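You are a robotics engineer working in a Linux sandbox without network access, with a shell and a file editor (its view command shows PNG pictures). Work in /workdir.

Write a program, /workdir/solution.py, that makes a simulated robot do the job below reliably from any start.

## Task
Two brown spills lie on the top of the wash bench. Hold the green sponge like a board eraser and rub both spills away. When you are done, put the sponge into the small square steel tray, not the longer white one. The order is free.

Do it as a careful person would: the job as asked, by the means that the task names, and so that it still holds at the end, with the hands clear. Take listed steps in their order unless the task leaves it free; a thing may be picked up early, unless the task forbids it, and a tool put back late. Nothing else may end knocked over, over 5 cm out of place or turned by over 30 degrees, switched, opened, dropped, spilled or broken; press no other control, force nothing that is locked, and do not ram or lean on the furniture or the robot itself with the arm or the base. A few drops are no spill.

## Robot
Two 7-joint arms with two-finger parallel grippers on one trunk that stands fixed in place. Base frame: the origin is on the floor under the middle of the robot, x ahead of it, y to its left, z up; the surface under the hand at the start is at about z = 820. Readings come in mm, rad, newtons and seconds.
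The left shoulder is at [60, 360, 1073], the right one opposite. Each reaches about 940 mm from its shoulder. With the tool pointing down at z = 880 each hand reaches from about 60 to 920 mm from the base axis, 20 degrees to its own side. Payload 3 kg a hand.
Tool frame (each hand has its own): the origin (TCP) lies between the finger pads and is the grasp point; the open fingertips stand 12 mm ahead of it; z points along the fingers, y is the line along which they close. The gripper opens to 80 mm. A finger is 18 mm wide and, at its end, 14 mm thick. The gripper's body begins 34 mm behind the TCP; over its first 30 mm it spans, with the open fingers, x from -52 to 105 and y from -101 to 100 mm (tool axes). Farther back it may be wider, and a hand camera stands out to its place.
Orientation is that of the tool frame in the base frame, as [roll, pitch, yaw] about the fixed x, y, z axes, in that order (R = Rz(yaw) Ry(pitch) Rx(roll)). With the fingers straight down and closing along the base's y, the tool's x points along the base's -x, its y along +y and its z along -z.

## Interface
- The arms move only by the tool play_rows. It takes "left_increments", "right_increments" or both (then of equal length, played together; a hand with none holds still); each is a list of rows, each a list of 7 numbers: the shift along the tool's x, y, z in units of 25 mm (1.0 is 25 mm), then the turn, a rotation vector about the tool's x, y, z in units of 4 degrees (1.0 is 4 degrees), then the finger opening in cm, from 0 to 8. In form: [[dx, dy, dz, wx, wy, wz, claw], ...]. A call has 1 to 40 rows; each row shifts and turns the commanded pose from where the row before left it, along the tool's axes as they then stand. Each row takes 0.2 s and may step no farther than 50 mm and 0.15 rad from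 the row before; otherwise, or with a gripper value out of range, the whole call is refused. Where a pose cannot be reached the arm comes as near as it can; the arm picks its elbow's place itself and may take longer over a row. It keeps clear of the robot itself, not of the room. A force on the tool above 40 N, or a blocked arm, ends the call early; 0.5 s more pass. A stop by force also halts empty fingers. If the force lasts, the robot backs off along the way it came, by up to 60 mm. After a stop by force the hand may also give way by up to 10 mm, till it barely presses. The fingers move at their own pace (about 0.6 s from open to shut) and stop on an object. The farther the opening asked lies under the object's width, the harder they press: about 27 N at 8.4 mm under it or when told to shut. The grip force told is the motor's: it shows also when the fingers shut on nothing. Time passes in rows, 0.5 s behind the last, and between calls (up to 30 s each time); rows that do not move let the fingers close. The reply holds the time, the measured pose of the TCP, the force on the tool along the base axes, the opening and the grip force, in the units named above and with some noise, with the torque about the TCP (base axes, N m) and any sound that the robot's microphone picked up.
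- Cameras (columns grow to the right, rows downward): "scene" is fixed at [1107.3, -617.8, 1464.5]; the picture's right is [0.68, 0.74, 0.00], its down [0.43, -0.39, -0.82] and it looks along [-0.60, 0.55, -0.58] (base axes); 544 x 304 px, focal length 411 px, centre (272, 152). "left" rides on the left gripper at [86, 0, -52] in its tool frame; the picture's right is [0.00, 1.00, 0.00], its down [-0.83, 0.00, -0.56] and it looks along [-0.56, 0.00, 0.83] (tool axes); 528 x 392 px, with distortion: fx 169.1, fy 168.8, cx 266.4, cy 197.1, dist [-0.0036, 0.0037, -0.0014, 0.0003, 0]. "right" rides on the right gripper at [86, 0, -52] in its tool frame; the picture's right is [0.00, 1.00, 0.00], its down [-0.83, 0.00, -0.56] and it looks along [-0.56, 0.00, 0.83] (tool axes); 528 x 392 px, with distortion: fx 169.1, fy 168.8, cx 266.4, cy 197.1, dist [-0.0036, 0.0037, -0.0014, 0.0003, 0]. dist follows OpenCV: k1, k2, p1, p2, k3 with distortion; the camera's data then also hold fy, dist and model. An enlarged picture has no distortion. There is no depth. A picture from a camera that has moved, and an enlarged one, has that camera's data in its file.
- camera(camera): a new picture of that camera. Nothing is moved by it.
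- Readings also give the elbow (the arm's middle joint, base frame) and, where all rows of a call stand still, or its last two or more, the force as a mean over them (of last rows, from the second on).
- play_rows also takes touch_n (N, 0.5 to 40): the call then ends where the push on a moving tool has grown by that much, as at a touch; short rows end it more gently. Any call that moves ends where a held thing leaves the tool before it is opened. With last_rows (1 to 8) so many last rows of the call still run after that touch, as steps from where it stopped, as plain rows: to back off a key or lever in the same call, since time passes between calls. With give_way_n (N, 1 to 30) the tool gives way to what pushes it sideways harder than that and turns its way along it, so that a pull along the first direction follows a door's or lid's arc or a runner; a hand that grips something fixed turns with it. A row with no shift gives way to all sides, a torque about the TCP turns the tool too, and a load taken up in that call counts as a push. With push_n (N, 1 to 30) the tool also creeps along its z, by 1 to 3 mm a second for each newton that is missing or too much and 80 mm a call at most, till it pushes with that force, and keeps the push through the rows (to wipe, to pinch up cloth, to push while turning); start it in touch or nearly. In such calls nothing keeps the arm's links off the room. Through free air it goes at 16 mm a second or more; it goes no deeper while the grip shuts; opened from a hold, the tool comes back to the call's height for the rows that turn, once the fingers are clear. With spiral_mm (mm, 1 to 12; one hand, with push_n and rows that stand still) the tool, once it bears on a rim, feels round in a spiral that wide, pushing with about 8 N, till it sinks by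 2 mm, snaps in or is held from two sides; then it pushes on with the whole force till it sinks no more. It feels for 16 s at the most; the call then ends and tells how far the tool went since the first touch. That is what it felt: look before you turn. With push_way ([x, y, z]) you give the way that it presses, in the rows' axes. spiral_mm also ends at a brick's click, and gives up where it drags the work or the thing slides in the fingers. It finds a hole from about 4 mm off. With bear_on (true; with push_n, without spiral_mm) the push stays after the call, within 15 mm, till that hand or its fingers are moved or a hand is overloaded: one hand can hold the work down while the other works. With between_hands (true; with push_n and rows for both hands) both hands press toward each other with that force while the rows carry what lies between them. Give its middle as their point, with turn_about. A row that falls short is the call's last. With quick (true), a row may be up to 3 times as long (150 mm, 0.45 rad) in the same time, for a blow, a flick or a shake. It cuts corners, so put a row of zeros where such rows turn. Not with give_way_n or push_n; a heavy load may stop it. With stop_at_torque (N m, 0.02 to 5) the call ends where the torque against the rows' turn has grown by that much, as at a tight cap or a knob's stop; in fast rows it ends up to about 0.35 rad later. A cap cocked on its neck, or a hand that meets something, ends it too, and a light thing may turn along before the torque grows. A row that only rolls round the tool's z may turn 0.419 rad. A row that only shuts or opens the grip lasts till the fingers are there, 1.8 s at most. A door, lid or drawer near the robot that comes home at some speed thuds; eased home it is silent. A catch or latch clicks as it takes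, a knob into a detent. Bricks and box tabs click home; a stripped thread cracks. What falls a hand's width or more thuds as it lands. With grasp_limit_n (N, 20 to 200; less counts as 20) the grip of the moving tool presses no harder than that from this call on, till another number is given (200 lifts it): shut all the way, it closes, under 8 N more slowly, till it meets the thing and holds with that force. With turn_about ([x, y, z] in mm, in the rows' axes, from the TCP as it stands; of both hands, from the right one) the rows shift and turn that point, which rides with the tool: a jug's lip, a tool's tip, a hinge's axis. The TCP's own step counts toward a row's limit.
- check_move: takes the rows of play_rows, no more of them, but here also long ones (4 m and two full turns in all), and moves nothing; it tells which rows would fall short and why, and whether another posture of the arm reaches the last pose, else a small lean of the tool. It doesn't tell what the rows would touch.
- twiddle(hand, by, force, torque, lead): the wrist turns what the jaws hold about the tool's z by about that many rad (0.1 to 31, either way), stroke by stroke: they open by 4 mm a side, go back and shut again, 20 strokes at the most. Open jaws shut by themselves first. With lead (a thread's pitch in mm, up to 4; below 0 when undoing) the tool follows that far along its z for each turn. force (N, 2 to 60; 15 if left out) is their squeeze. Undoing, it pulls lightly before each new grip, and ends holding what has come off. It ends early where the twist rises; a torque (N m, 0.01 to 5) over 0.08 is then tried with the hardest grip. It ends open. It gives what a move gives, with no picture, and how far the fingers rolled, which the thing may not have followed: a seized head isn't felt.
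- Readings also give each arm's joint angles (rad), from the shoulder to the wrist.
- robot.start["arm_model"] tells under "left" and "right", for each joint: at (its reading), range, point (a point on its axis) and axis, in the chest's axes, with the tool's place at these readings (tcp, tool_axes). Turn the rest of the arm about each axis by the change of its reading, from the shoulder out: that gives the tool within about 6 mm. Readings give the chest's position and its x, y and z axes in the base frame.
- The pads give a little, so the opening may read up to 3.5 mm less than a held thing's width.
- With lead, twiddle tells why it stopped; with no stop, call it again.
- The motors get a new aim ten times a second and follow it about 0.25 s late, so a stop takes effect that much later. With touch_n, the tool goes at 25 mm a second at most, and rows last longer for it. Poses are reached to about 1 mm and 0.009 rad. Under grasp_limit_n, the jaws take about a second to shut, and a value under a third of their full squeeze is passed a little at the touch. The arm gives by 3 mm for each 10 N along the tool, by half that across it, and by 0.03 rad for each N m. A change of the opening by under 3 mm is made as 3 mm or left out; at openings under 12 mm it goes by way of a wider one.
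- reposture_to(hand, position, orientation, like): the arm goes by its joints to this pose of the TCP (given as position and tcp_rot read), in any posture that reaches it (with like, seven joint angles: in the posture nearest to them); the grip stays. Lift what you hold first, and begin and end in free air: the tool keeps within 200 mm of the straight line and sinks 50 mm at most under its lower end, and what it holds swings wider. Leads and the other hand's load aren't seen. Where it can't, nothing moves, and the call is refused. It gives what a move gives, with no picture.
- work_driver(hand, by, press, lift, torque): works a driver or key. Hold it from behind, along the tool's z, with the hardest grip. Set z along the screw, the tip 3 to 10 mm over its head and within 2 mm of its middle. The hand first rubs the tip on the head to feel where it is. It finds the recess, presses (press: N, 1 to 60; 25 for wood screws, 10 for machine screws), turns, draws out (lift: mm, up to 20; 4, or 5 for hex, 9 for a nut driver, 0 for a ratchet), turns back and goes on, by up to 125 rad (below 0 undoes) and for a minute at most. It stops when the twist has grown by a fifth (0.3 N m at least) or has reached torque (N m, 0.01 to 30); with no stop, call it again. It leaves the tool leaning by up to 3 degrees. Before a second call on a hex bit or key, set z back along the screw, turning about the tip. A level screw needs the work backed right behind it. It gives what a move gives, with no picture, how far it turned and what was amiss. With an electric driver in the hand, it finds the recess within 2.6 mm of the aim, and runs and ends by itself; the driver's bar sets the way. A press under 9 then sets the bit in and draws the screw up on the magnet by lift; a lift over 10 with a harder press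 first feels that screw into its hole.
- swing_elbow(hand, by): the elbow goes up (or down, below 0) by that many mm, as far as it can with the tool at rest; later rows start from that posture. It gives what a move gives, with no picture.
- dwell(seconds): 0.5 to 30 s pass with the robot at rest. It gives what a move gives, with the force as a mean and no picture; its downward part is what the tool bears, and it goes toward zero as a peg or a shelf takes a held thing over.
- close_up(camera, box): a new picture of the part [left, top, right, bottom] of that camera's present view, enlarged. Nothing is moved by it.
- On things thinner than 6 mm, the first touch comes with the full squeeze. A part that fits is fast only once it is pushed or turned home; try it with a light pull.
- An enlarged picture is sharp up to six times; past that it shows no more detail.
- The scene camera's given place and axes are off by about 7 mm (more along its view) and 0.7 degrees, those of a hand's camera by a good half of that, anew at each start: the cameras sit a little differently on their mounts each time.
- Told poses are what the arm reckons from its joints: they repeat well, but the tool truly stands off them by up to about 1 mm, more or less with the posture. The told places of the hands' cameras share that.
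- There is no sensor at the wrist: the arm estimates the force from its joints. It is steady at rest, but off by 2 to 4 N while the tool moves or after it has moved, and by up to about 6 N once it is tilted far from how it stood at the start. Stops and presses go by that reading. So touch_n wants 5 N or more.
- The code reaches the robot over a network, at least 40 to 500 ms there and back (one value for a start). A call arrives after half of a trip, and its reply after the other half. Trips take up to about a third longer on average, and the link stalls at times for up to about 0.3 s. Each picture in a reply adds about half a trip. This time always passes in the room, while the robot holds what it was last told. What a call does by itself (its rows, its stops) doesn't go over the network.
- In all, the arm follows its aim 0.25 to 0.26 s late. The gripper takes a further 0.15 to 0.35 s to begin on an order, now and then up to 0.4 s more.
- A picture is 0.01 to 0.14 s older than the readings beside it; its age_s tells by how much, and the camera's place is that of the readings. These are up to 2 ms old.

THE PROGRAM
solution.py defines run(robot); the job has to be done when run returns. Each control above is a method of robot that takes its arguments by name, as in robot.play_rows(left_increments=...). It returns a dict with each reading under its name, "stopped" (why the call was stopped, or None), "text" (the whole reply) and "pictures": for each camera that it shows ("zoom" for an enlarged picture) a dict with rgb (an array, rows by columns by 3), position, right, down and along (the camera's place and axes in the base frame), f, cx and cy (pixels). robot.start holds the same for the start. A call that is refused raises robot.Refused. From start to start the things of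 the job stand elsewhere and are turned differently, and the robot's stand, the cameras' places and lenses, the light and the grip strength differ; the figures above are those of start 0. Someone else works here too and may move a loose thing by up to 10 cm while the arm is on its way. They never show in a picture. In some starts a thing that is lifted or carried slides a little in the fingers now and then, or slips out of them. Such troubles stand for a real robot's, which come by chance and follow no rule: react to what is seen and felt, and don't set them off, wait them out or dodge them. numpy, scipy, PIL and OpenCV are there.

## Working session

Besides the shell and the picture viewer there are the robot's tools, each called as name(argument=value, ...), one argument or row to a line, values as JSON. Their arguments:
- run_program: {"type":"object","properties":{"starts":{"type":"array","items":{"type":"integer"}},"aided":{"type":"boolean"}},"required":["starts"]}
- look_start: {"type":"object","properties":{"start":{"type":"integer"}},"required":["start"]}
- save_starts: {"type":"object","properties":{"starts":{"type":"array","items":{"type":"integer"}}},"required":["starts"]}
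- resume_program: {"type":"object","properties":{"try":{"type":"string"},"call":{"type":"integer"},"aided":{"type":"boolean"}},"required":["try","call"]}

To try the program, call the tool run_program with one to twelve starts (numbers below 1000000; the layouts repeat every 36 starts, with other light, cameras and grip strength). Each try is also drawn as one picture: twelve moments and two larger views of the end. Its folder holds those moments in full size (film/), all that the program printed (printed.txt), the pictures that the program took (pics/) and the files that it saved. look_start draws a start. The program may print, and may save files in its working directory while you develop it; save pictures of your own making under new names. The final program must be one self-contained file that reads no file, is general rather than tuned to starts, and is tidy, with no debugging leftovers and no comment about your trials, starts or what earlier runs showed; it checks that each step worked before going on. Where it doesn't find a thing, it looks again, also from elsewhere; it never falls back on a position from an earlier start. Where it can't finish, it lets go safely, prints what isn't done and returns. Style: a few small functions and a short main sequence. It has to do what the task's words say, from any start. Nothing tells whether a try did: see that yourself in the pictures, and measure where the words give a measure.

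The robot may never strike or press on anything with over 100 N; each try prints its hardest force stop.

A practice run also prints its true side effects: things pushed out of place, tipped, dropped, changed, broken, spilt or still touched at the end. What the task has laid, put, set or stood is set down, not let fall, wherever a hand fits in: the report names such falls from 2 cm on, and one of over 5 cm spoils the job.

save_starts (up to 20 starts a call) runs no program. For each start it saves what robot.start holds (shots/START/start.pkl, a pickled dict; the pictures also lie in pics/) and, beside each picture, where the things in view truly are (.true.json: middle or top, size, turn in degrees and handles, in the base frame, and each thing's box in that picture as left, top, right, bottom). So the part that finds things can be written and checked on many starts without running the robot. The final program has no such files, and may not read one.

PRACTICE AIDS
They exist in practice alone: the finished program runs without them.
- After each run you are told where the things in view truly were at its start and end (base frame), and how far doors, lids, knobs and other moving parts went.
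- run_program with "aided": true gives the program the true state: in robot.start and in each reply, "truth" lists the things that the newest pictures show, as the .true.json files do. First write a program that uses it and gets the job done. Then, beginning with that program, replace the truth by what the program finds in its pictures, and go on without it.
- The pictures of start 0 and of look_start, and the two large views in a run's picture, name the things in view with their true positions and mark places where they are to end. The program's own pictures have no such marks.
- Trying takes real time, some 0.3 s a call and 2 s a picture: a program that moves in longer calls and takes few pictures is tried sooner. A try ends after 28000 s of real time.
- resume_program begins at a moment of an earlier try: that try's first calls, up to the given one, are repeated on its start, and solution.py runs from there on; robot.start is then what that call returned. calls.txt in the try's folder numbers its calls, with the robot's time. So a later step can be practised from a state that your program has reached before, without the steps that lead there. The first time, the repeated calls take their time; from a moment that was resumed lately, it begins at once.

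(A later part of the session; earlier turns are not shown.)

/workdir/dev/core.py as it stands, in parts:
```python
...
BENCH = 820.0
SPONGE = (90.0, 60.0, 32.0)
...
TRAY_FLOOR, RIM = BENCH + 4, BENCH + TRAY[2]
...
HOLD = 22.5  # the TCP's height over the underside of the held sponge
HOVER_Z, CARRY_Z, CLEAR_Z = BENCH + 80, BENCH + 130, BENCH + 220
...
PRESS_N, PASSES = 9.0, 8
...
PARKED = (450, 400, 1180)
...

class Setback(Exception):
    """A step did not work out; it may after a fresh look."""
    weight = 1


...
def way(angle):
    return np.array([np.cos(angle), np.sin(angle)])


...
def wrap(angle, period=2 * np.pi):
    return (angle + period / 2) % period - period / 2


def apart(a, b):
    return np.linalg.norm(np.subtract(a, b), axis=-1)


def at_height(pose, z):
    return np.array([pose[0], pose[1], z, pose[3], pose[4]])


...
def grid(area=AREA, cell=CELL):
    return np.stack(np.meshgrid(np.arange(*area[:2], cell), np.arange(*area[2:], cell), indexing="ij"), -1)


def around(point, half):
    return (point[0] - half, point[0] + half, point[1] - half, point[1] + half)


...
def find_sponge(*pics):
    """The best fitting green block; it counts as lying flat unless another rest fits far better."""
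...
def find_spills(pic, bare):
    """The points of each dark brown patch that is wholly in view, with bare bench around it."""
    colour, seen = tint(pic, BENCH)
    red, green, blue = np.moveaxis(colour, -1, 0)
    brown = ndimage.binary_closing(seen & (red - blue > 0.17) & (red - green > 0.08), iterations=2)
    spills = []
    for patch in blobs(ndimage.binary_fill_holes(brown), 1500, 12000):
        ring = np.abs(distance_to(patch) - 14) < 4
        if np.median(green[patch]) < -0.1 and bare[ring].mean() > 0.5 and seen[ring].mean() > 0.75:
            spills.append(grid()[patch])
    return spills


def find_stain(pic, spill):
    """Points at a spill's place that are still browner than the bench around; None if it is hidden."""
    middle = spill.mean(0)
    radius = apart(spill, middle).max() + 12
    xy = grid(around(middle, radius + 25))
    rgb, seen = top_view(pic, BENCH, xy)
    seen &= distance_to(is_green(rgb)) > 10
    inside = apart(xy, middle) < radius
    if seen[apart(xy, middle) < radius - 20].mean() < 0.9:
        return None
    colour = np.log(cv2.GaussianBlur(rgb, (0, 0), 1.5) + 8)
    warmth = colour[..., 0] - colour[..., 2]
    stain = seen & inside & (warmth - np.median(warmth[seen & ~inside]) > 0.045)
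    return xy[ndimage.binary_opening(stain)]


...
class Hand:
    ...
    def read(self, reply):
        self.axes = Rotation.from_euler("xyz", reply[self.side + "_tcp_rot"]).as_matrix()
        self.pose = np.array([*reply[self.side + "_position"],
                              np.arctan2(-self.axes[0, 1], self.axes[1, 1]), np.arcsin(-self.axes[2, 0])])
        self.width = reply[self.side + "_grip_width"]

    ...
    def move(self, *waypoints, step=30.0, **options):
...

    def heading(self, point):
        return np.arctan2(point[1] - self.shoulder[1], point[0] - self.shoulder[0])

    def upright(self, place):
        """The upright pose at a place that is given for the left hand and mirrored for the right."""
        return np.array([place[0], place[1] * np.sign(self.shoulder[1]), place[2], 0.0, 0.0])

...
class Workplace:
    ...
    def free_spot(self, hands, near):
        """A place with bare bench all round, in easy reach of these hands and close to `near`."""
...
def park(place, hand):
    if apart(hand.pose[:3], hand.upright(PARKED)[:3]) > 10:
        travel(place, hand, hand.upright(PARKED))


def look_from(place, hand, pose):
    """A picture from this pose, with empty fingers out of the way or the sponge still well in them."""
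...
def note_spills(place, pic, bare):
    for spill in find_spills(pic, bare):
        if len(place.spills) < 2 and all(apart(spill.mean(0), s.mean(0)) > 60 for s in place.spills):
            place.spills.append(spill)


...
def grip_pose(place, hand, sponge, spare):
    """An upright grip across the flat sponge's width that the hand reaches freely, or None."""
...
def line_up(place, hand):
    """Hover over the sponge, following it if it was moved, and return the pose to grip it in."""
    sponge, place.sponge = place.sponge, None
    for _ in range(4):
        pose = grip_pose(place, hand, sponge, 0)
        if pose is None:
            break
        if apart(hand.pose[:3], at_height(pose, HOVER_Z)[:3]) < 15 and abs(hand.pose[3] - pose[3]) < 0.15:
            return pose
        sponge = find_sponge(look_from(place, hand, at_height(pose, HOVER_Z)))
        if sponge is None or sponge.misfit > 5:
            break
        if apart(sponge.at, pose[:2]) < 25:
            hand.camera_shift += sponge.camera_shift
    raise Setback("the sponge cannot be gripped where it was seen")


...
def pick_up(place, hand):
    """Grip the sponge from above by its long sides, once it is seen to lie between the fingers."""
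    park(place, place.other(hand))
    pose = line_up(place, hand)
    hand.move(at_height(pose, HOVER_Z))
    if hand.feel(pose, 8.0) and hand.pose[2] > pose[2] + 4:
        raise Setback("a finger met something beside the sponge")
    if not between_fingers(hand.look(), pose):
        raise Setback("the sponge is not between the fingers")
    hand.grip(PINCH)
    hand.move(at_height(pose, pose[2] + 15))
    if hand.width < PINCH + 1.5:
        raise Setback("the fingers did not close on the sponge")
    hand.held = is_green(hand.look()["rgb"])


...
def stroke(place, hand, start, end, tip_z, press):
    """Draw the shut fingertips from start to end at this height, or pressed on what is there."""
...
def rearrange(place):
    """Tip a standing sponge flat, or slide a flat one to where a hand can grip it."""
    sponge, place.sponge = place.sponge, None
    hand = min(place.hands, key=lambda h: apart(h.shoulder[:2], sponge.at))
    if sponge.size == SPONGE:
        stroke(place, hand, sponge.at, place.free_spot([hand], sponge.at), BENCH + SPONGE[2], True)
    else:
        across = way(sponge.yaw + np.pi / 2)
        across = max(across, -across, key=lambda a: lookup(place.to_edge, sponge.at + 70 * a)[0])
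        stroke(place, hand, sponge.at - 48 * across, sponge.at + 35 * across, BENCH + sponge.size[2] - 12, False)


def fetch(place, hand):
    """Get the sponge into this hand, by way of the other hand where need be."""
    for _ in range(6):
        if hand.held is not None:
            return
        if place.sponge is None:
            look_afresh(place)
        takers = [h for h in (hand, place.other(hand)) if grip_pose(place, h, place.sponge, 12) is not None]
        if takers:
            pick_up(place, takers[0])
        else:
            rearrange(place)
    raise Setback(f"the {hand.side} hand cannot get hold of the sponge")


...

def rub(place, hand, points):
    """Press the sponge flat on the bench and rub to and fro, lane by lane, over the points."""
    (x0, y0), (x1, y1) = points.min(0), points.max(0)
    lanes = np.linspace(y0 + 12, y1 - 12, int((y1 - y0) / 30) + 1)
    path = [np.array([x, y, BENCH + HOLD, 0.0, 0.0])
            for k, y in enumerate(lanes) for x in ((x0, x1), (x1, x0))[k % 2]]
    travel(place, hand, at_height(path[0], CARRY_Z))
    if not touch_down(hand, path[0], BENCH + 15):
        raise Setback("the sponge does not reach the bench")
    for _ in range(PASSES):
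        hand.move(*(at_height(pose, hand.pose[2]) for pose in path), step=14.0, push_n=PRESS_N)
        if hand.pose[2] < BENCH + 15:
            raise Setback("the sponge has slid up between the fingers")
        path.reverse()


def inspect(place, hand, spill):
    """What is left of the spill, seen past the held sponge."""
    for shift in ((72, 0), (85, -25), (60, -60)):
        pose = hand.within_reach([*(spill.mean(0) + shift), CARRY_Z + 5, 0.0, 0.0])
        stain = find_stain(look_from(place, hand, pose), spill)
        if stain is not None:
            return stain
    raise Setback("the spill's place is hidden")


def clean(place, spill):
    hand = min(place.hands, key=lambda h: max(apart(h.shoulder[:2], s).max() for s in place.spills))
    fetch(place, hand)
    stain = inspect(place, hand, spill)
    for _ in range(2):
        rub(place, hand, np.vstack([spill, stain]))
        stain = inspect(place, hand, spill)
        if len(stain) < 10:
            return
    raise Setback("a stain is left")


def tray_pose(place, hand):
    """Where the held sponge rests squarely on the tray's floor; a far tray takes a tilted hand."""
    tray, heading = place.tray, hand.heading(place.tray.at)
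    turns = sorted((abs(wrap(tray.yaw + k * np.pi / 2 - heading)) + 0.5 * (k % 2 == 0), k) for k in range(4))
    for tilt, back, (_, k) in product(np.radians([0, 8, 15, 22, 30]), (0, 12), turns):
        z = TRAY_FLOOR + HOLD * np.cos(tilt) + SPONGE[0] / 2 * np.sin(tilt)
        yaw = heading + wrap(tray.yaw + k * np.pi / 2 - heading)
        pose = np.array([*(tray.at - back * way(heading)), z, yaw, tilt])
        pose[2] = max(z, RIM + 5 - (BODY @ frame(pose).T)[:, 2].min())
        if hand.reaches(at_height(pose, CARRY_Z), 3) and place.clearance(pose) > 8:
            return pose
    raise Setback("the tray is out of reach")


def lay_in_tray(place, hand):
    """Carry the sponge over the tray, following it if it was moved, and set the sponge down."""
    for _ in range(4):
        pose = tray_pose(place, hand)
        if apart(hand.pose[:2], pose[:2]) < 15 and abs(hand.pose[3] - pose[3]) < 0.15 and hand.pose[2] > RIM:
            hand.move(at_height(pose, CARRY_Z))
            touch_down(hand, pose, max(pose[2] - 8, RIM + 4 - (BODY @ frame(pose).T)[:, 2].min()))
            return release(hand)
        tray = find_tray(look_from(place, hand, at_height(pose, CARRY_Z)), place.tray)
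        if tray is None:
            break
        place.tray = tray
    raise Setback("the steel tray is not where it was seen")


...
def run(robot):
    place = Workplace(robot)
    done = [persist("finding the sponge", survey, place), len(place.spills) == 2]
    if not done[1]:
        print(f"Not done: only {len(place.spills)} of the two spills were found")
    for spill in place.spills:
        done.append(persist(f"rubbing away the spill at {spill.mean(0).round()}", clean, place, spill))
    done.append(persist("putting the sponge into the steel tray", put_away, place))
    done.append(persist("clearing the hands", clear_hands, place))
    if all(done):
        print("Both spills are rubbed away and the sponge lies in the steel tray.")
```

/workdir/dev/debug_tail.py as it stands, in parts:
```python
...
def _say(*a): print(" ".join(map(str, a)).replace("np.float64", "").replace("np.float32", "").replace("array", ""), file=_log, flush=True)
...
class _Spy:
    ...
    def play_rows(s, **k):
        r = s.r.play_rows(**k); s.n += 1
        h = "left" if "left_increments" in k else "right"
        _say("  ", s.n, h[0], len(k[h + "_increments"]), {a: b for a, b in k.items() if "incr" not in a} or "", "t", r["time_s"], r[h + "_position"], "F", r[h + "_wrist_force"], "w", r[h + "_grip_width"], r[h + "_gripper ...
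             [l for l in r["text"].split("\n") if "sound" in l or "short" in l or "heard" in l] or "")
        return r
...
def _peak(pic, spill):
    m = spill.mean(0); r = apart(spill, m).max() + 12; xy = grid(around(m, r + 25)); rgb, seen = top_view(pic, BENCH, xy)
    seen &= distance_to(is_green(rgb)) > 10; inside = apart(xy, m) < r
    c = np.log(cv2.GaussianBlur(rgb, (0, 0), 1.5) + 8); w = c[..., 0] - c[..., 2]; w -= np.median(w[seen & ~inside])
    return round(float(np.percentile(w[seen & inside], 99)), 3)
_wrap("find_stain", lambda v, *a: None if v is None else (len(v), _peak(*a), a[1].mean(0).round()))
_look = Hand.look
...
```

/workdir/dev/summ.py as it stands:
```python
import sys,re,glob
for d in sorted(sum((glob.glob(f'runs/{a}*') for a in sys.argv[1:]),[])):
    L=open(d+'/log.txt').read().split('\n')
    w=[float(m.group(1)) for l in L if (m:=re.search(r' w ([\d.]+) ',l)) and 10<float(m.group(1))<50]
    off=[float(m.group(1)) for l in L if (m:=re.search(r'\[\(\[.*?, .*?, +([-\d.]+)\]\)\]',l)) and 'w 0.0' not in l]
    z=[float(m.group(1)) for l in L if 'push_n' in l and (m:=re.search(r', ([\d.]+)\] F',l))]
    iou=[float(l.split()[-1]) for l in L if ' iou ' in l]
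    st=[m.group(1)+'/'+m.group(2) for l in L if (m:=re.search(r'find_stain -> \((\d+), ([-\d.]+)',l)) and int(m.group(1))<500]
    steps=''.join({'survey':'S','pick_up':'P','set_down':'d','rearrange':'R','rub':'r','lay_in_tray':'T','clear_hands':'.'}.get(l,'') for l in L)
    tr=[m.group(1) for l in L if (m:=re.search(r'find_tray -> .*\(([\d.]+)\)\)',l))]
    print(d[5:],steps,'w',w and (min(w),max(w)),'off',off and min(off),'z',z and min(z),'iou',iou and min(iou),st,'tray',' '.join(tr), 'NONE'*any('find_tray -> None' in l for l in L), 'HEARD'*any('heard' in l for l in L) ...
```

```bash
cd /workdir; python3 - <<'E'
s=open('dev/core.py').read()
def rep(a,b):
    global s
    assert s.count(a)==1,a
    s=s.replace(a,b)
rep('''class Setback(Exception):''','''class Spill:
    def __init__(self, points):
        self.points, self.middle = points, points.mean(0)
        self.passes = 0  # how often the sponge has been rubbed over all of it


class Setback(Exception):''')
rep('''    """The points of each dark brown patch that''','''    """Each dark brown patch that''')
rep("spills.append(grid()[patch])","spills.append(Spill(grid()[patch]))")
rep('''    middle = spill.mean(0)
    radius = apart(spill, middle).max() + 12
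    xy = grid(around(middle, radius + 25))''','''    radius = apart(spill.points, spill.middle).max() + 12
    xy = grid(around(spill.middle, radius + 25))''')
rep('''    inside = apart(xy, middle) < radius
    if seen[apart(xy, middle) < radius - 20]''','''    inside = apart(xy, spill.middle) < radius
    if seen[apart(xy, spill.middle) < radius - 20]''')
rep("apart(spill.mean(0), s.mean(0)) > 60","apart(spill.middle, s.middle) > 60")
rep('''def rub(place, hand, points):
    """Press the sponge flat on the bench and rub to and fro, lane by lane, over the points."""
''','''def rub(place, hand, spill, stain):
    """Press the sponge flat on the bench and rub to and fro, lane by lane, over spill and stain."""
    points = np.vstack([spill.points, stain])
''')
rep('''    for _ in range(PASSES):
        hand.move(*(at_height(pose, hand.pose[2]) for pose in path), step=14.0, push_n=PRESS_N)
''','''    for _ in range(max(PASSES - spill.passes, PASSES // 2)):
        hand.move(*(at_height(pose, hand.pose[2]) for pose in path), step=14.0, push_n=PRESS_N)
        spill.passes += 1
''')
rep("(spill.mean(0) + shift)","(spill.middle + shift)")
rep('''apart(h.shoulder[:2], s).max() for s in place.spills))
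    fetch(place, hand)
    stain = inspect(place, hand, spill)
    for _ in range(2):
        rub(place, hand, np.vstack([spill, stain]))
        stain = inspect(place, hand, spill)
        if len(stain) < 10:
            return
''','''apart(h.shoulder[:2], s.points).max() for s in place.spills))
    fetch(place, hand)
    for _ in range(3):
        stain = inspect(place, hand, spill)
        if spill.passes >= PASSES and len(stain) < 10:
            return
        rub(place, hand, spill, stain)
''')
rep("{spill.mean(0).round()}","{spill.middle.round()}")
rep('''    turns = sorted((abs(wrap(tray.yaw + k * np.pi / 2 - heading)) + 0.5 * (k % 2 == 0), k) for k in range(4))
    for tilt, back, (_, k) in product(np.radians([0, 8, 15, 22, 30]), (0, 12), turns):
        z = TRAY_FLOOR + HOLD * np.cos(tilt) + SPONGE[0] / 2 * np.sin(tilt)
        yaw = heading + wrap(tray.yaw + k * np.pi / 2 - heading)
''','''    yaws = heading + wrap(tray.yaw + np.arange(4) * np.pi / 2 - heading)
    costs = np.abs(yaws - heading) + [0.5, 0, 0.5, 0] - 0.3 * (np.abs(yaws - hand.pose[3]) < 0.3)
    for tilt, back, yaw in product(np.radians([0, 8, 15, 22, 30]), (0, 12), yaws[np.argsort(costs)]):
        z = TRAY_FLOOR + HOLD * np.cos(tilt) + SPONGE[0] / 2 * np.sin(tilt)
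''')
open('dev/core.py','w').write(s)
s=open('dev/debug_tail.py').read()
rep("m = spill.mean(0); r = apart(spill, m)","m = spill.middle; r = apart(spill.points, m)")
rep("a[1].mean(0).round()","a[1].middle.round()")
open('dev/debug_tail.py','w').write(s)
E
cat > dev/fault_tail.py <<'E'

# ---- development only: emulated troubles
import random
_rng = random.Random()
def _arm(robot):
    _rng.seed(int(sum(robot.start["left_position"]) * 10 + robot.start["pictures"]["scene"]["rgb"].sum()))
    state = dict(drop=DROP and _rng.randint(2, 14), sponge=FAKE, tray=FAKE)
    _say("FAULTS", state)
    play = Hand.play
    def p(h, rows, **o):
        if h.held is not None and not o and len(rows) > 3 and h.pose[2] > 850 or h.held is not None and not o and len(rows) > 8:
            state["drop"] -= 1
            if state["drop"] == 0 or DROP == "tray" and 0:
                k = _rng.randint(2, len(rows) - 1); _say("DROP at row", k, "of", len(rows))
                b = [[*map(float, r), 6.6 if k <= i < k + 3 else h.opening / 10] for i, r in enumerate(rows + [np.zeros(6)] * 6)]
                for i in range(0, len(b), 40): h.read(h.robot.play_rows(**{h.side + "_increments": b[i:i + 40]}))
                state["drop"] = _rng.randint(3, 14) if _rng.random() < 0.6 else -1
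                return play(h, [np.zeros(6)])
        return play(h, rows, **o)
    Hand.play = p
    lu, lt = line_up, lay_in_tray
    def line(place, hand):
        if state["sponge"]:
            state["sponge"] = _rng.random() < 0.5
            fake = place.sponge._replace(at=place.sponge.at + _rng.uniform(50, 100) * way(_rng.uniform(0, 7)), yaw=place.sponge.yaw + _rng.uniform(-.5, .5))
            _say("FAKE sponge", fake.at); place.sponge = fake
        return lu(place, hand)
    def lay(place, hand):
        if state["tray"]:
            state["tray"] = False
            place.tray = place.tray._replace(at=place.tray.at + _rng.uniform(30, 100) * way(_rng.uniform(0, 7)), yaw=place.tray.yaw + _rng.uniform(-.3, .3)); _say("FAKE tray", place.tray.at)
        return lt(place, hand)
    globals().update(line_up=line, lay_in_tray=lay)
_run2 = run
def run(robot):
    _arm(robot); _run2(robot)
E
(cat dev/core.py dev/debug_tail.py; echo 'DROP, FAKE = True, False'; cat dev/fault_tail.py) > solution.py; sed -i 's/_rng.randint(2, 14)/_rng.randint(1, 8)/; s/_rng.randint(3, 14)/_rng.randint(2, 7)/' solution.py dev/fault_tail.py; python3 -c "import solution"; rm -f log.txt
```

```text
(no output)
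```

run_program(
  starts=[78,79,80,81,82,83],
  aided=true,
)

```text
start 78: the program ran to its end; ended at 273 s after 111 calls; force stops 0; side effects: wash sponge was dropped, not set down; sponge was let fall 7 cm into its place; picture: runs/024_start78/film.png
truly, at the start (base frame, mm): sponge middle [555.0, -65.0, 836.0]; drip tray middle [509.0, -288.0, 845.0], turned -112.0 degrees; smeared pump casing middle [750.0, -238.0, 904.0], turned 0.0 degrees
truly, at the end (base frame, mm): sponge middle [496.0, -284.0, 840.0]; drip tray middle [509.0, -289.0, 845.0], turned -112.0 degrees; ultrasonic bath start button middle [633.0, 570.0, 850.0], slid to -0.0 (shut 0.0, open 5.0); ultrasonic bath lid middle [739.0, 650.0, 1003.0], turned to -0.0 degrees (shut 0.0, open 100.0)
truly, parts that move: ultrasonic bath lid turns from 0 (shut) to 100 (open) degrees: -0 at the start, -0 to -0 on the way, -0 at the end; ultrasonic bath start button slides from 0 (shut) to 5 (open) mm: -0 at the start, -0 to -0 on the way, -0 at the end
Setback in rubbing away the spill at [598. 298.]: the sponge slipped out of the fingers
Setback in putting the sponge into the steel tray: the sponge slipped out of the fingers
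Setback in putting the sponge into the steel tray: the sponge cannot be gripped where it was seen
Both spills are rubbed away and the sponge lies in the steel tray.

start 79: the program ran to its end; ended at 246 s after 89 calls; force stops 0; side effects: none; picture: runs/024_start79/film.png
truly, at the start (base frame, mm): sponge middle [530.0, -57.0, 836.0]; drip tray middle [545.0, -279.0, 845.0], turned -40.0 degrees; smeared pump casing middle [787.0, -140.0, 904.0], turned 0.0 degrees; measuring jug middle [907.0, -320.0, 892.0], turned -90.0 degrees; ultrasonic bath start button middle [633.0, 570.0, 850.0], slid to -0.0 (shut 0.0, open 5.0); ultrasonic bath lid middle [739.0, 650.0, 1003.0], turned to -0.0 degrees (shut 0.0, open 100.0)
truly, at the end (base frame, mm): sponge middle [549.0, -279.0, 840.0]; drip tray middle [545.0, -279.0, 845.0], turned -40.0 degrees; ultrasonic bath start button middle [633.0, 570.0, 850.0], slid to -0.0 (shut 0.0, open 5.0); ultrasonic bath lid middle [739.0, 650.0, 1003.0], turned to -0.0 degrees (shut 0.0, open 100.0)
truly, parts that move: ultrasonic bath start button slides from 0 (shut) to 5 (open) mm: -0 at the start, -0 to -0 on the way, -0 at the end; ultrasonic bath lid turns from 0 (shut) to 100 (open) degrees: -0 at the start, -0 to -0 on the way, -0 at the end
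Setback in rubbing away the spill at [592. 299.]: the sponge slipped out of the fingers
Both spills are rubbed away and the sponge lies in the steel tray.

start 80: the program ran to its end; ended at 395 s after 162 calls; force stops 0; side effects: none; picture: runs/024_start80/film.png
truly, at the start (base frame, mm): sponge middle [885.0, -119.0, 836.0]; drip tray middle [779.0, -424.0, 845.0], turned 14.0 degrees; ultrasonic bath start button middle [733.0, 520.0, 850.0], slid to -0.0 (shut 0.0, open 5.0); ultrasonic bath lid middle [839.0, 600.0, 1003.0], turned to -0.0 degrees (shut 0.0, open 100.0)
truly, at the end (base frame, mm): sponge middle [781.0, -424.0, 840.0]; drip tray middle [779.0, -424.0, 845.0], turned 14.0 degrees
truly, parts that move: ultrasonic bath start button slides from 0 (shut) to 5 (open) mm: -0 at the start, -0 to -0 on the way, -0 at the end; ultrasonic bath lid turns from 0 (shut) to 100 (open) degrees: -0 at the start, -0 to -0 on the way, -0 at the end
Setback in rubbing away the spill at [696. 247.]: the sponge slipped out of the fingers
Setback in rubbing away the spill at [716.  67.]: the sponge slipped out of the fingers
Both spills are rubbed away and the sponge lies in the steel tray.

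start 81: the program ran to its end; ended at 243 s after 88 calls; force stops 0; side effects: none; picture: runs/024_start81/film.png
truly, at the start (base frame, mm): sponge middle [645.0, -156.0, 836.0]; drip tray middle [633.0, -386.0, 845.0], turned 156.0 degrees; smeared pump casing middle [863.0, -240.0, 904.0], turned 0.0 degrees; ultrasonic bath start button middle [683.0, 470.0, 850.0], slid to -0.0 (shut 0.0, open 5.0)
truly, at the end (base frame, mm): sponge middle [635.0, -391.0, 840.0]; drip tray middle [633.0, -386.0, 845.0], turned 156.0 degrees; ultrasonic bath start button middle [683.0, 470.0, 850.0], slid to -0.0 (shut 0.0, open 5.0); ultrasonic bath lid middle [789.0, 550.0, 1003.0], turned to -0.0 degrees (shut 0.0, open 100.0)
truly, parts that move: ultrasonic bath start button slides from 0 (shut) to 5 (open) mm: -0 at the start, -0 to -0 on the way, -0 at the end; ultrasonic bath lid turns from 0 (shut) to 100 (open) degrees: -0 at the start, -0 to -0 on the way, -0 at the end
Setback in rubbing away the spill at [665.  23.]: the sponge slipped out of the fingers
Both spills are rubbed away and the sponge lies in the steel tray.

start 82: the program ran to its end; ended at 260 s after 92 calls; force stops 0; side effects: none; picture: runs/024_start82/film.png
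truly, at the start (base frame, mm): sponge middle [587.0, -118.0, 836.0]; drip tray middle [552.0, -444.0, 845.0], turned 43.0 degrees
truly, at the end (base frame, mm): sponge middle [553.0, -447.0, 840.0]; drip tray middle [552.0, -444.0, 845.0], turned 43.0 degrees; ultrasonic bath lid middle [739.0, 600.0, 1003.0], turned to -0.0 degrees (shut 0.0, open 100.0); ultrasonic bath start button middle [633.0, 520.0, 850.0], slid to -0.0 (shut 0.0, open 5.0)
truly, parts that move: ultrasonic bath lid turns from 0 (shut) to 100 (open) degrees: -0 at the start, -0 to -0 on the way, -0 at the end; ultrasonic bath start button slides from 0 (shut) to 5 (open) mm: -0 at the start, -0 to -0 on the way, -0 at the end
Setback in rubbing away the spill at [596. 246.]: the sponge slipped out of the fingers
Both spills are rubbed away and the sponge lies in the steel tray.

start 83: the program ran to its end; ended at 312 s after 111 calls; force stops 0; side effects: none; picture: runs/024_start83/film.png
truly, at the start (base frame, mm): sponge middle [513.0, -175.0, 836.0]; drip tray middle [594.0, -536.0, 845.0], turned 1.0 degrees; ultrasonic bath lid middle [789.0, 550.0, 1003.0], turned to -0.0 degrees (shut 0.0, open 100.0); smeared pump casing middle [800.0, -290.0, 904.0], turned 0.0 degrees; ultrasonic bath start button middle [683.0, 470.0, 850.0], slid to -0.0 (shut 0.0, open 5.0)
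truly, at the end (base frame, mm): sponge middle [591.0, -534.0, 840.0]; drip tray middle [594.0, -536.0, 845.0], turned 1.0 degrees; ultrasonic bath start button middle [683.0, 470.0, 850.0], slid to -0.0 (shut 0.0, open 5.0); ultrasonic bath lid middle [789.0, 550.0, 1003.0], turned to -0.0 degrees (shut 0.0, open 100.0)
truly, parts that move: ultrasonic bath lid turns from 0 (shut) to 100 (open) degrees: -0 at the start, -0 to -0 on the way, -0 at the end; ultrasonic bath start button slides from 0 (shut) to 5 (open) mm: -0 at the start, -0 to -0 on the way, -0 at the end
Setback in rubbing away the spill at [649. 203.]: the sponge has slid up between the fingers
Setback in rubbing away the spill at [649. 203.]: the sponge slipped out of the fingers
Setback in rubbing away the spill at [649. 203.]: the sponge has slid up between the fingers
Both spills are rubbed away and the sponge lies in the steel tray.
```

```bash
cd /workdir; python3 dev/summ.py 024; grep -A9 DROP runs/024*/log.txt | grep -E "DROP|'S'" | cut -c1-150 | awk '/DROP/{print; n=0; next} n++<1'; tail -52 runs/024_start78/log.txt | cut -c1-160
```

```text
024_start78 SPrSPrdSPTSPSPT. w (17.8, 25.1) off -344.0 z 836.7 iou 0.78 ['0/0.022', '0/0.013'] tray 4.12 4.1 4.09 4.18 4.17 0.8 3.93  HEARD
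024_start79 SPrSPrrdSPT. w (17.5, 23.2) off -344.0 z 839.2 iou 0.87 ['0/0.032', '0/0.016'] tray 4.32 4.31 4.33 2.18 4.31  HEARD
024_start80 SRSRSRSRSPdSPdSPrrSPdSPT. w (17.9, 22.1) off -344.0 z 840.3 iou 0.94 ['0/0.025', '0/0.016'] tray 3.27 3.22 3.22 3.16 3.2 3.33 3.14 3.16 3.26 1.85 4.3  HEARD
024_start81 SPrSPrdSPT. w (18.5, 24.0) off -344.0 z 837.8 iou 0.93 ['0/0.028', '0/0.017'] tray 3.08 3.08 3.16 1.91 4.32  HEARD
024_start82 SPrSPrrdSPT. w (18.0, 22.6) off -344.0 z 839.2 iou 0.84 ['0/0.027', '0/0.019'] tray 3.6 3.94 3.58 2.3 4.24  HEARD
024_start83 SPrdSPrdSPrdSPT. w (18.1, 23.8) off -345.0 z 834.6 iou 0.84 ['0/0.028', '0/0.028', '0/0.018'] tray 4.0 3.97 3.99 3.99 2.01 2.26 4.26  HEARD
runs/024_start78/log.txt:DROP at row 5 of 12
runs/024_start78/log.txt-   30 cam left [('S', [604.0, 299.0, 836.0], 852.0), ('T', [509.0, -288.0, 845.0], -112.0)]
runs/024_start78/log.txt:DROP at row 17 of 19
runs/024_start78/log.txt-   81 cam right [('S', [489.0, -292.0, 840.0], 856.0), ('T', [509.0, -288.0, 845.0], -112.0)]
runs/024_start79/log.txt:DROP at row 5 of 8
runs/024_start79/log.txt-   20 cam left [('S', [537.0, 283.0, 836.0], 852.0), ('T', [545.0, -279.0, 845.0], -40.0)]
runs/024_start80/log.txt:DROP at row 4 of 15
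runs/024_start80/log.txt-   60 cam right [('S', [745.0, -166.0, 836.0], 852.0), ('T', [779.0, -424.0, 845.0], 14.0)]
runs/024_start80/log.txt:DROP at row 6 of 12
runs/024_start80/log.txt-   121 cam left [('S', [697.0, 53.0, 836.0], 852.0), ('T', [779.0, -424.0, 845.0], 14.0)]
runs/024_start81/log.txt:DROP at row 6 of 10
runs/024_start81/log.txt-   33 cam left [('S', [730.0, 50.0, 836.0], 852.0), ('T', [633.0, -386.0, 845.0], 156.0)]
runs/024_start82/log.txt:DROP at row 7 of 8
runs/024_start82/log.txt-   22 cam left [('S', [529.0, 213.0, 836.0], 852.0), ('T', [552.0, -444.0, 845.0], 43.0)]
runs/024_start83/log.txt:DROP at row 6 of 10
runs/024_start83/log.txt-   26 cam left [('S', [571.0, 104.0, 836.0], 852.0), ('T', [594.0, -536.0, 845.0], 1.0)]
   80 r 2  t 223.0 [590.2, -264.3, 1179.9] F [0.4, 1.6, 0.9] w 79.9 0.1   
   81 cam right [('S', [489.0, -292.0, 840.0], 856.0), ('T', [509.0, -288.0, 845.0], -112.0)]
   82 l 8  t 225.2 [590.6, 265.1, 1180.0] F [-0.4, 1.2, 0.5] w 79.9 0.0   
   83 cam left [('S', [489.0, -292.0, 840.0], 856.0), ('T', [509.0, -288.0, 845.0], -112.0)]
       find_sponge -> (([ 488., -293.]), 159, 32.0, (0.4), (-0.2))
       find_tray -> (([ 509., -288.]), 69, (4.18))
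       in_tray -> True
pick_up
   84 l 8  t 229.1 [449.1, 400.0, 1180.6] F [1.1, 0.5, -0.6] w 79.9 0.1   
   85 r 12  t 232.1 [487.2, -292.2, 899.9] F [0.5, 0.5, 0.2] w 79.9 0.1   
   86 cam right [('S', [489.0, -292.0, 840.0], 856.0), ('T', [509.0, -288.0, 845.0], -112.0)]
       find_sponge -> (([ 501., -298.]), 159, 32.0, (4.3), (4.1))
   87 r 4  t 233.6 [501.5, -297.8, 899.6] F [-1.0, 0.0, 0.3] w 79.9 0.0   
   88 cam right [('S', [489.0, -292.0, 840.0], 856.0), ('T', [509.0, -288.0, 845.0], -112.0)]
       find_sponge -> (([ 501., -298.]), -21, 32.0, (5.2), (9.2))
   !! pick_up the sponge cannot be gripped where it was seen
survey
   89 r 12  t 236.8 [590.8, -264.5, 1180.3] F [-0.9, 0.4, 1.2] w 79.9 0.1   
   90 cam right [('S', [489.0, -292.0, 840.0], 856.0), ('T', [509.0, -288.0, 845.0], -112.0)]
   91 l 8  t 239.1 [589.6, 264.5, 1179.2] F [-0.5, 0.6, 0.5] w 79.9 0.1   
   92 cam left [('S', [489.0, -292.0, 840.0], 856.0), ('T', [509.0, -288.0, 845.0], -112.0)]
       find_sponge -> (([ 489., -293.]), 159, 32.0, (0.4), (-3.6))
       find_tray -> (([ 511., -288.]), 69, (4.17))
       in_tray -> True
pick_up
   93 l 8  t 242.7 [450.3, 400.3, 1180.1] F [0.4, 0.1, 0.8] w 79.9 0.2   
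   94 r 12  t 245.6 [487.9, -293.1, 900.1] F [1.4, 0.3, -0.2] w 79.9 0.0   
   95 cam right [('S', [489.0, -292.0, 840.0], 856.0), ('T', [509.0, -288.0, 845.0], -112.0)]
       find_sponge -> (([ 501., -298.]), 159, 32.0, (4.0), (-0.1))
   96 r 1  t 246.6 [501.5, -298.5, 900.0] F [0.3, 1.5, 2.4] w 79.9 0.0   
   97 r 14 {'touch_n': 8.0} t 250.0 [501.9, -297.9, 848.0] F [0.3, 2.8, 3.0] w 79.7 0.1   
   98 cam right [('S', [488.0, -293.0, 840.0], 856.0), ('T', [509.0, -289.0, 845.0], -112.0)]
   99 r 2  t 253.0 [501.6, -298.1, 847.8] F [1.0, 1.9, 2.2] w 24.6 17.1 [([-13.,   4.,  -7.])]  
   100 r 1  t 253.8 [501.1, -298.4, 860.7] F [-0.1, 1.9, -0.9] w 24.3 16.6 [([-13.,   4.,  -9.])]  
   101 cam right [('S', [488.0, -294.0, 852.0], 870.0), ('T', [509.0, -289.0, 845.0], -112.0)]
lay_in_tray
   102 r 7  t 255.9 [511.0, -288.1, 949.9] F [-1.1, 0.1, -0.3] w 24.3 16.4 [([-13.,   5., -10.])]  
   103 cam right [('S', [498.0, -283.0, 940.0], 959.0), ('T', [509.0, -289.0, 845.0], -112.0)]
       iou 0.78
       find_tray -> (([ 509., -289.]), 69, (0.8))
   104 r 1  t 256.9 [509.2, -288.5, 949.6] F [0.5, 0.0, 1.0] w 24.3 16.7 [([-13.,   4., -11.])]  
   105 r 28 {'touch_n': 6.0} t 263.3 [510.1, -288.8, 847.2] F [1.0, 1.8, 3.3] w 24.6 17.2 [([-13.,   5.,  -6.])] stopped in row 28 (right hand): the force on th
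   106 r 2  t 265.1 [509.5, -288.8, 846.5] F [1.1, 1.6, 0.6] w 69.9 0.0   
   107 r 7  t 267.0 [509.4, -288.8, 906.6] F [1.2, 1.0, -1.4] w 69.9 0.0   
   108 r 6  t 268.8 [538.8, -288.9, 1040.6] F [-0.7, 1.7, 1.3] w 69.9 0.0   
   109 r 2  t 270.2 [538.9, -288.9, 1040.5] F [-0.5, 1.6, 1.1] w 79.9 0.2   
   110 cam right [('S', [496.0, -284.0, 840.0], 856.0), ('T', [509.0, -289.0, 845.0], -112.0)]
       find_tray -> (([ 510., -290.]), 69, (3.93))
       find_sponge -> (([ 496., -285.]), -21, 32.0, (0.8), (-2.4))
       in_tray -> True
clear_hands
   111 r 8  t 272.7 [451.2, -400.8, 1179.6] F [0.2, 1.5, -1.1] w 79.9 0.1   
```

```bash
cd /workdir; head -62 runs/024_start80/log.txt | grep -v "cam left\|find_tray" | cut -c1-150; grep -A8 rearrange runs/023_start68/log.txt | cut -c1-150
```

```text
FAULTS {'drop': 1, 'sponge': False, 'tray': False}
survey
   1 l 4  t 1.4 [589.2, 265.4, 1179.9] F [0.9, 0.4, 0.2] w 80.1 0.2   
   3 r 6  t 3.2 [589.8, -265.0, 1180.1] F [0.2, -1.0, -0.6] w 80.1 0.1   
   4 cam right [('S', [885.0, -119.0, 836.0], 852.0), ('T', [779.0, -424.0, 845.0], 14.0)]
       find_sponge -> (([ 881., -124.]), 88, 32.0, (1.5), (0.4))
rearrange
   5 l 8  t 7.3 [450.7, 399.5, 1180.5] F [0.6, -0.8, 1.6] w 80.1 0.0   
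   6 r 2  t 8.9 [590.1, -265.3, 1180.2] F [0.8, -1.4, -0.1] w 0.0 28.0 [([ 295.,  146., -344.])]  
   7 r 16  t 12.8 [875.6, -124.5, 900.0] F [2.1, -1.4, -0.4] w 0.0 27.9 [([  9.,   6., -64.])]  
   8 r 13 {'touch_n': 6.0} t 16.0 [876.5, -124.3, 861.9] F [2.1, -0.3, 1.9] w 0.0 28.3 [([  8.,   5., -26.])] stopped in row 13 (right hand): the forc
   9 r 12  t 19.0 [764.6, -153.4, 858.7] F [2.5, 0.3, -1.6] w 0.0 28.4 [([79., 27., -6.])]  
survey
   10 r 13  t 22.1 [590.9, -263.9, 1181.2] F [0.7, 0.5, 0.5] w 0.0 28.0 [([ 253.,  138., -328.])]  
   11 r 2  t 23.7 [591.1, -263.8, 1180.9] F [0.9, 0.1, 0.1] w 79.8 0.0   
   12 cam right [('S', [844.0, -126.0, 853.0], 885.0), ('T', [779.0, -424.0, 845.0], 14.0)]
   13 l 8  t 26.1 [589.5, 265.1, 1179.6] F [1.0, 0.6, 0.6] w 80.1 0.0   
       find_sponge -> (([ 856., -122.]), 104, 32.0, (1.7), (1.7))
rearrange
   15 l 8  t 30.0 [450.0, 400.0, 1179.4] F [1.1, -0.3, 0.8] w 80.1 0.1   
   16 r 2  t 31.8 [590.8, -263.6, 1181.1] F [0.7, -0.4, -0.2] w 0.0 28.2 [([ 253.,  138., -328.])]  
   17 r 14  t 35.1 [853.8, -122.2, 900.6] F [1.8, -0.6, -0.4] w 0.0 28.0 [([-10.,  -4., -48.])]  
   18 r 13 {'touch_n': 6.0} t 37.2 [855.4, -121.8, 888.5] F [1.3, 0.0, 3.8] w 0.0 27.5 [([-11.,  -3., -38.])] stopped in row 7 (right hand): the force
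   19 r 14  t 40.6 [741.6, -205.1, 884.7] F [1.4, 0.0, -0.5] w 0.0 27.6 [([114.,  54., -49.])]  
   20 r 1  t 41.3 [743.2, -204.9, 887.0] F [1.7, 0.1, -0.2] w 0.0 28.0 [([113.,  54., -51.])]  
survey
   21 r 12  t 44.2 [590.4, -265.1, 1180.5] F [1.0, -0.4, -0.7] w 0.0 28.2 [([ 266.,  114., -344.])]  
   22 r 2  t 46.0 [590.6, -265.0, 1180.3] F [0.8, -0.8, -0.5] w 80.1 0.1   
   23 cam right [('S', [856.0, -151.0, 836.0], 852.0), ('T', [779.0, -424.0, 845.0], 14.0)]
   24 l 8  t 48.2 [589.5, 264.1, 1179.6] F [-0.1, 0.2, 1.0] w 80.1 0.1   
       find_sponge -> (([ 852., -154.]), 115, 32.0, (1.1), (-4.7))
rearrange
   26 l 8  t 52.3 [449.6, 400.0, 1179.8] F [-0.2, 0.2, 1.3] w 80.1 0.1   
   27 r 2  t 54.1 [590.9, -265.5, 1180.1] F [0.9, -0.5, 0.9] w 0.0 28.1 [([ 265.,  114., -344.])]  
   28 r 14  t 57.4 [846.5, -154.3, 898.3] F [0.0, 0.4, -0.4] w 0.0 28.4 [([ 10.,   3., -62.])]  
   29 r 1  t 58.2 [848.8, -155.0, 899.9] F [0.8, -0.4, -0.6] w 0.0 28.4 [([  7.,   4., -64.])]  
   30 r 13 {'touch_n': 6.0} t 61.4 [849.1, -154.3, 862.8] F [1.3, -0.8, 2.4] w 0.0 28.3 [([  7.,   3., -27.])] stopped in row 13 (right hand): the for
   31 r 8  t 63.5 [772.0, -176.0, 862.3] F [2.3, -0.6, 4.8] w 0.0 27.7 [([ 19.,   7., -15.])]  
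survey
   32 r 13  t 66.7 [591.0, -263.5, 1178.4] F [0.9, -0.7, -0.4] w 0.0 27.8 [([ 229.,  106., -342.])]  
   33 r 2  t 68.4 [591.1, -263.6, 1178.5] F [1.0, -0.8, -0.4] w 80.1 0.1   
   34 cam right [('S', [820.0, -158.0, 836.0], 852.0), ('T', [779.0, -424.0, 845.0], 14.0)]
   35 l 8  t 70.8 [590.2, 264.6, 1180.1] F [1.2, -2.0, 1.2] w 80.1 0.1   
       find_sponge -> (([ 820., -164.]), 112, 32.0, (0.6), (3.1))
rearrange
   37 l 8  t 74.7 [449.5, 400.4, 1179.1] F [0.4, -0.5, 0.1] w 80.1 0.0   
   38 r 2  t 76.3 [591.1, -263.6, 1178.4] F [0.4, -0.2, -1.2] w 0.0 27.4 [([ 229.,  106., -342.])]  
   39 r 14  t 79.8 [820.9, -163.6, 900.7] F [0.4, -0.8, -0.2] w 0.0 27.0 [([ -1.,   6., -65.])]  
   40 r 13 {'touch_n': 6.0} t 83.1 [820.3, -164.1, 862.2] F [0.3, -1.2, 2.9] w 0.0 26.7 [([ -0.,   6., -26.])] stopped in row 13 (right hand): the for
   41 r 7  t 85.1 [783.7, -209.9, 861.1] F [2.6, 1.0, 4.2] w 0.0 27.4 [([  1.,   7., -25.])]  
survey
   42 r 13  t 88.2 [591.6, -265.9, 1179.5] F [0.7, -0.2, -0.3] w 0.0 27.1 [([ 192.,   62., -344.])]  
   43 r 2  t 89.8 [591.7, -266.0, 1179.5] F [1.1, -0.4, -0.4] w 80.1 0.0   
   44 cam right [('S', [784.0, -204.0, 836.0], 852.0), ('T', [779.0, -424.0, 845.0], 14.0)]
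rearrange
   5 r 8  t 8.1 [449.6, -400.1, 1179.3] F [-1.0, -1.5, 0.7] w 80.0 0.1   
   6 l 2  t 10.2 [590.0, 265.3, 1179.9] F [-1.4, -0.4, 0.0] w 0.0 21.0 [([ 183., -240., -344.])]  
   7 l 14  t 13.9 [771.0, 23.9, 900.9] F [-1.2, -2.4, -2.0] w 0.0 22.0 [([  2.,   1., -65.])]  
   8 l 13 {'touch_n': 6.0} t 17.3 [771.2, 24.3, 862.5] F [-0.7, 0.1, 0.9] w 0.0 22.2 [([  2.,   1., -26.])] stopped in row 13 (left hand): the force o
   9 l 8  t 19.6 [750.7, 97.9, 861.1] F [0.1, -2.3, 2.6] w 0.0 22.2 [([  3.,  -1., -25.])]  
survey
   10 l 15  t 23.6 [590.2, 265.8, 1178.7] F [-1.3, -1.6, -3.5] w 0.0 22.0 [([ 163., -168., -343.])]  
   11 l 2  t 25.6 [590.2, 265.6, 1178.7] F [-1.6, -1.5, -3.2] w 79.4 0.1   
```

View /workdir/runs/024_start80/film.png

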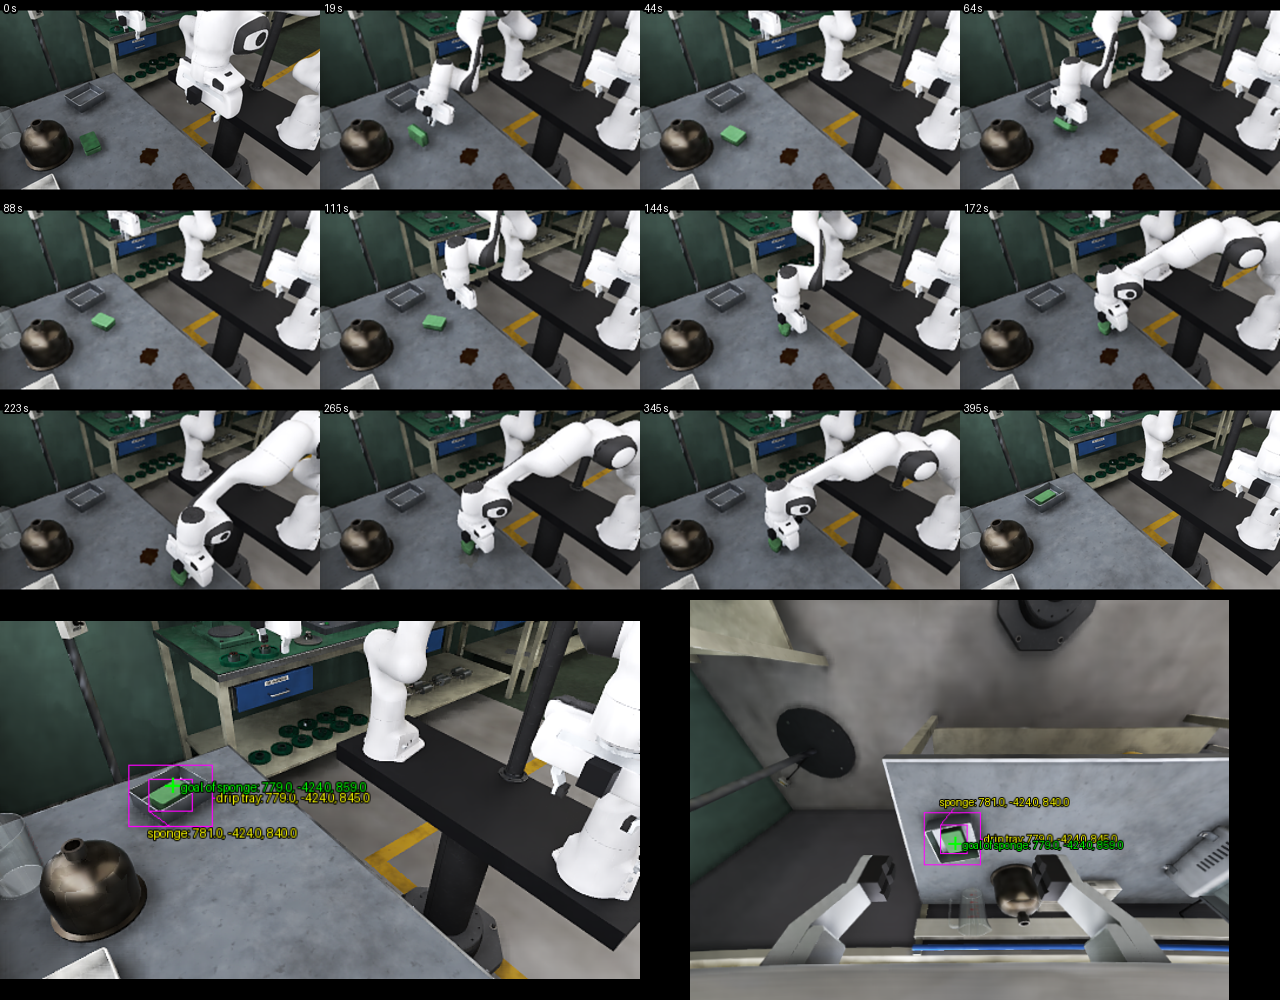

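```bash
cd /workdir; python3 - <<'E'
s=open('dev/core.py').read()
def rep(a,b):
    global s
    assert s.count(a)==1,a
    s=s.replace(a,b)
rep('''        stroke(place, hand, sponge.at, place.free_spot([hand], sponge.at), BENCH + SPONGE[2], True)
''','''        spot = place.free_spot([hand], sponge.at)
        behind = 14 * (sponge.at - spot) / max(apart(sponge.at, spot), 1)  # so that it slides rather than rolls
        stroke(place, hand, sponge.at + behind, spot + behind, BENCH + SPONGE[2], True)
''')
rep('''    """Hover over the sponge, following it if it was moved, and return the pose to grip it in."""
    sponge, place.sponge = place.sponge, None
    for _ in range(4):
        pose = grip_pose(place, hand, sponge, 0)
        if pose is None:
            break
        if apart(hand.pose[:3], at_height(pose, HOVER_Z)[:3]) < 15 and abs(hand.pose[3] - pose[3]) < 0.15:
            return pose
        sponge = find_sponge(look_from(place, hand, at_height(pose, HOVER_Z)))
        if sponge is None or sponge.misfit > 5:
            break
        if apart(sponge.at, pose[:2]) < 25:
            hand.camera_shift += sponge.camera_shift
    raise Setback("the sponge cannot be gripped where it was seen")
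''','''    """Hover over the sponge, following it if it was moved; the pose to grip it in, if there is one."""
    for _ in range(5):
        pose = grip_pose(place, hand, place.sponge, 0)
        if pose is None or hand.is_at(at_height(pose, HOVER_Z)):
            return pose
        place.sponge = find_sponge(look_from(place, hand, at_height(pose, HOVER_Z)))
        if place.sponge is None or place.sponge.misfit > 6:
            break
        if apart(place.sponge.at, pose[:2]) < 25 and place.sponge.misfit < 2.5:
            hand.camera_shift += place.sponge.camera_shift
    raise Setback("the sponge is not where it was seen")
''')
rep('''    pose = line_up(place, hand)
    hand.move(at_height(pose, HOVER_Z))
''','''    pose = line_up(place, hand)
    if pose is None:
        return
    place.sponge = None
    hand.move(at_height(pose, HOVER_Z))
''')
rep('''    def heading(self, point):''','''    def is_at(self, pose):
        return apart(self.pose[:3], pose[:3]) < 15 and apart(self.pose[3:], pose[3:]) < 0.15

    def heading(self, point):''')
rep('''    if apart(hand.pose[:3], hand.upright(PARKED)[:3]) > 10:''','''    if not hand.is_at(hand.upright(PARKED)):''')
rep('''        if apart(hand.pose[:2], pose[:2]) < 15 and abs(hand.pose[3] - pose[3]) < 0.15 and hand.pose[2] > RIM:''','''        if hand.is_at(at_height(pose, CARRY_Z)):''')
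rep('''    for _ in range(6):
        if hand.held''','''    for _ in range(8):
        if hand.held''')
open('dev/core.py','w').write(s)
E
(cat dev/core.py dev/debug_tail.py; echo 'DROP, FAKE = False, True'; cat dev/fault_tail.py) > solution.py; python3 -c "import solution"; rm -f log.txt
```

```text
(no output)
```

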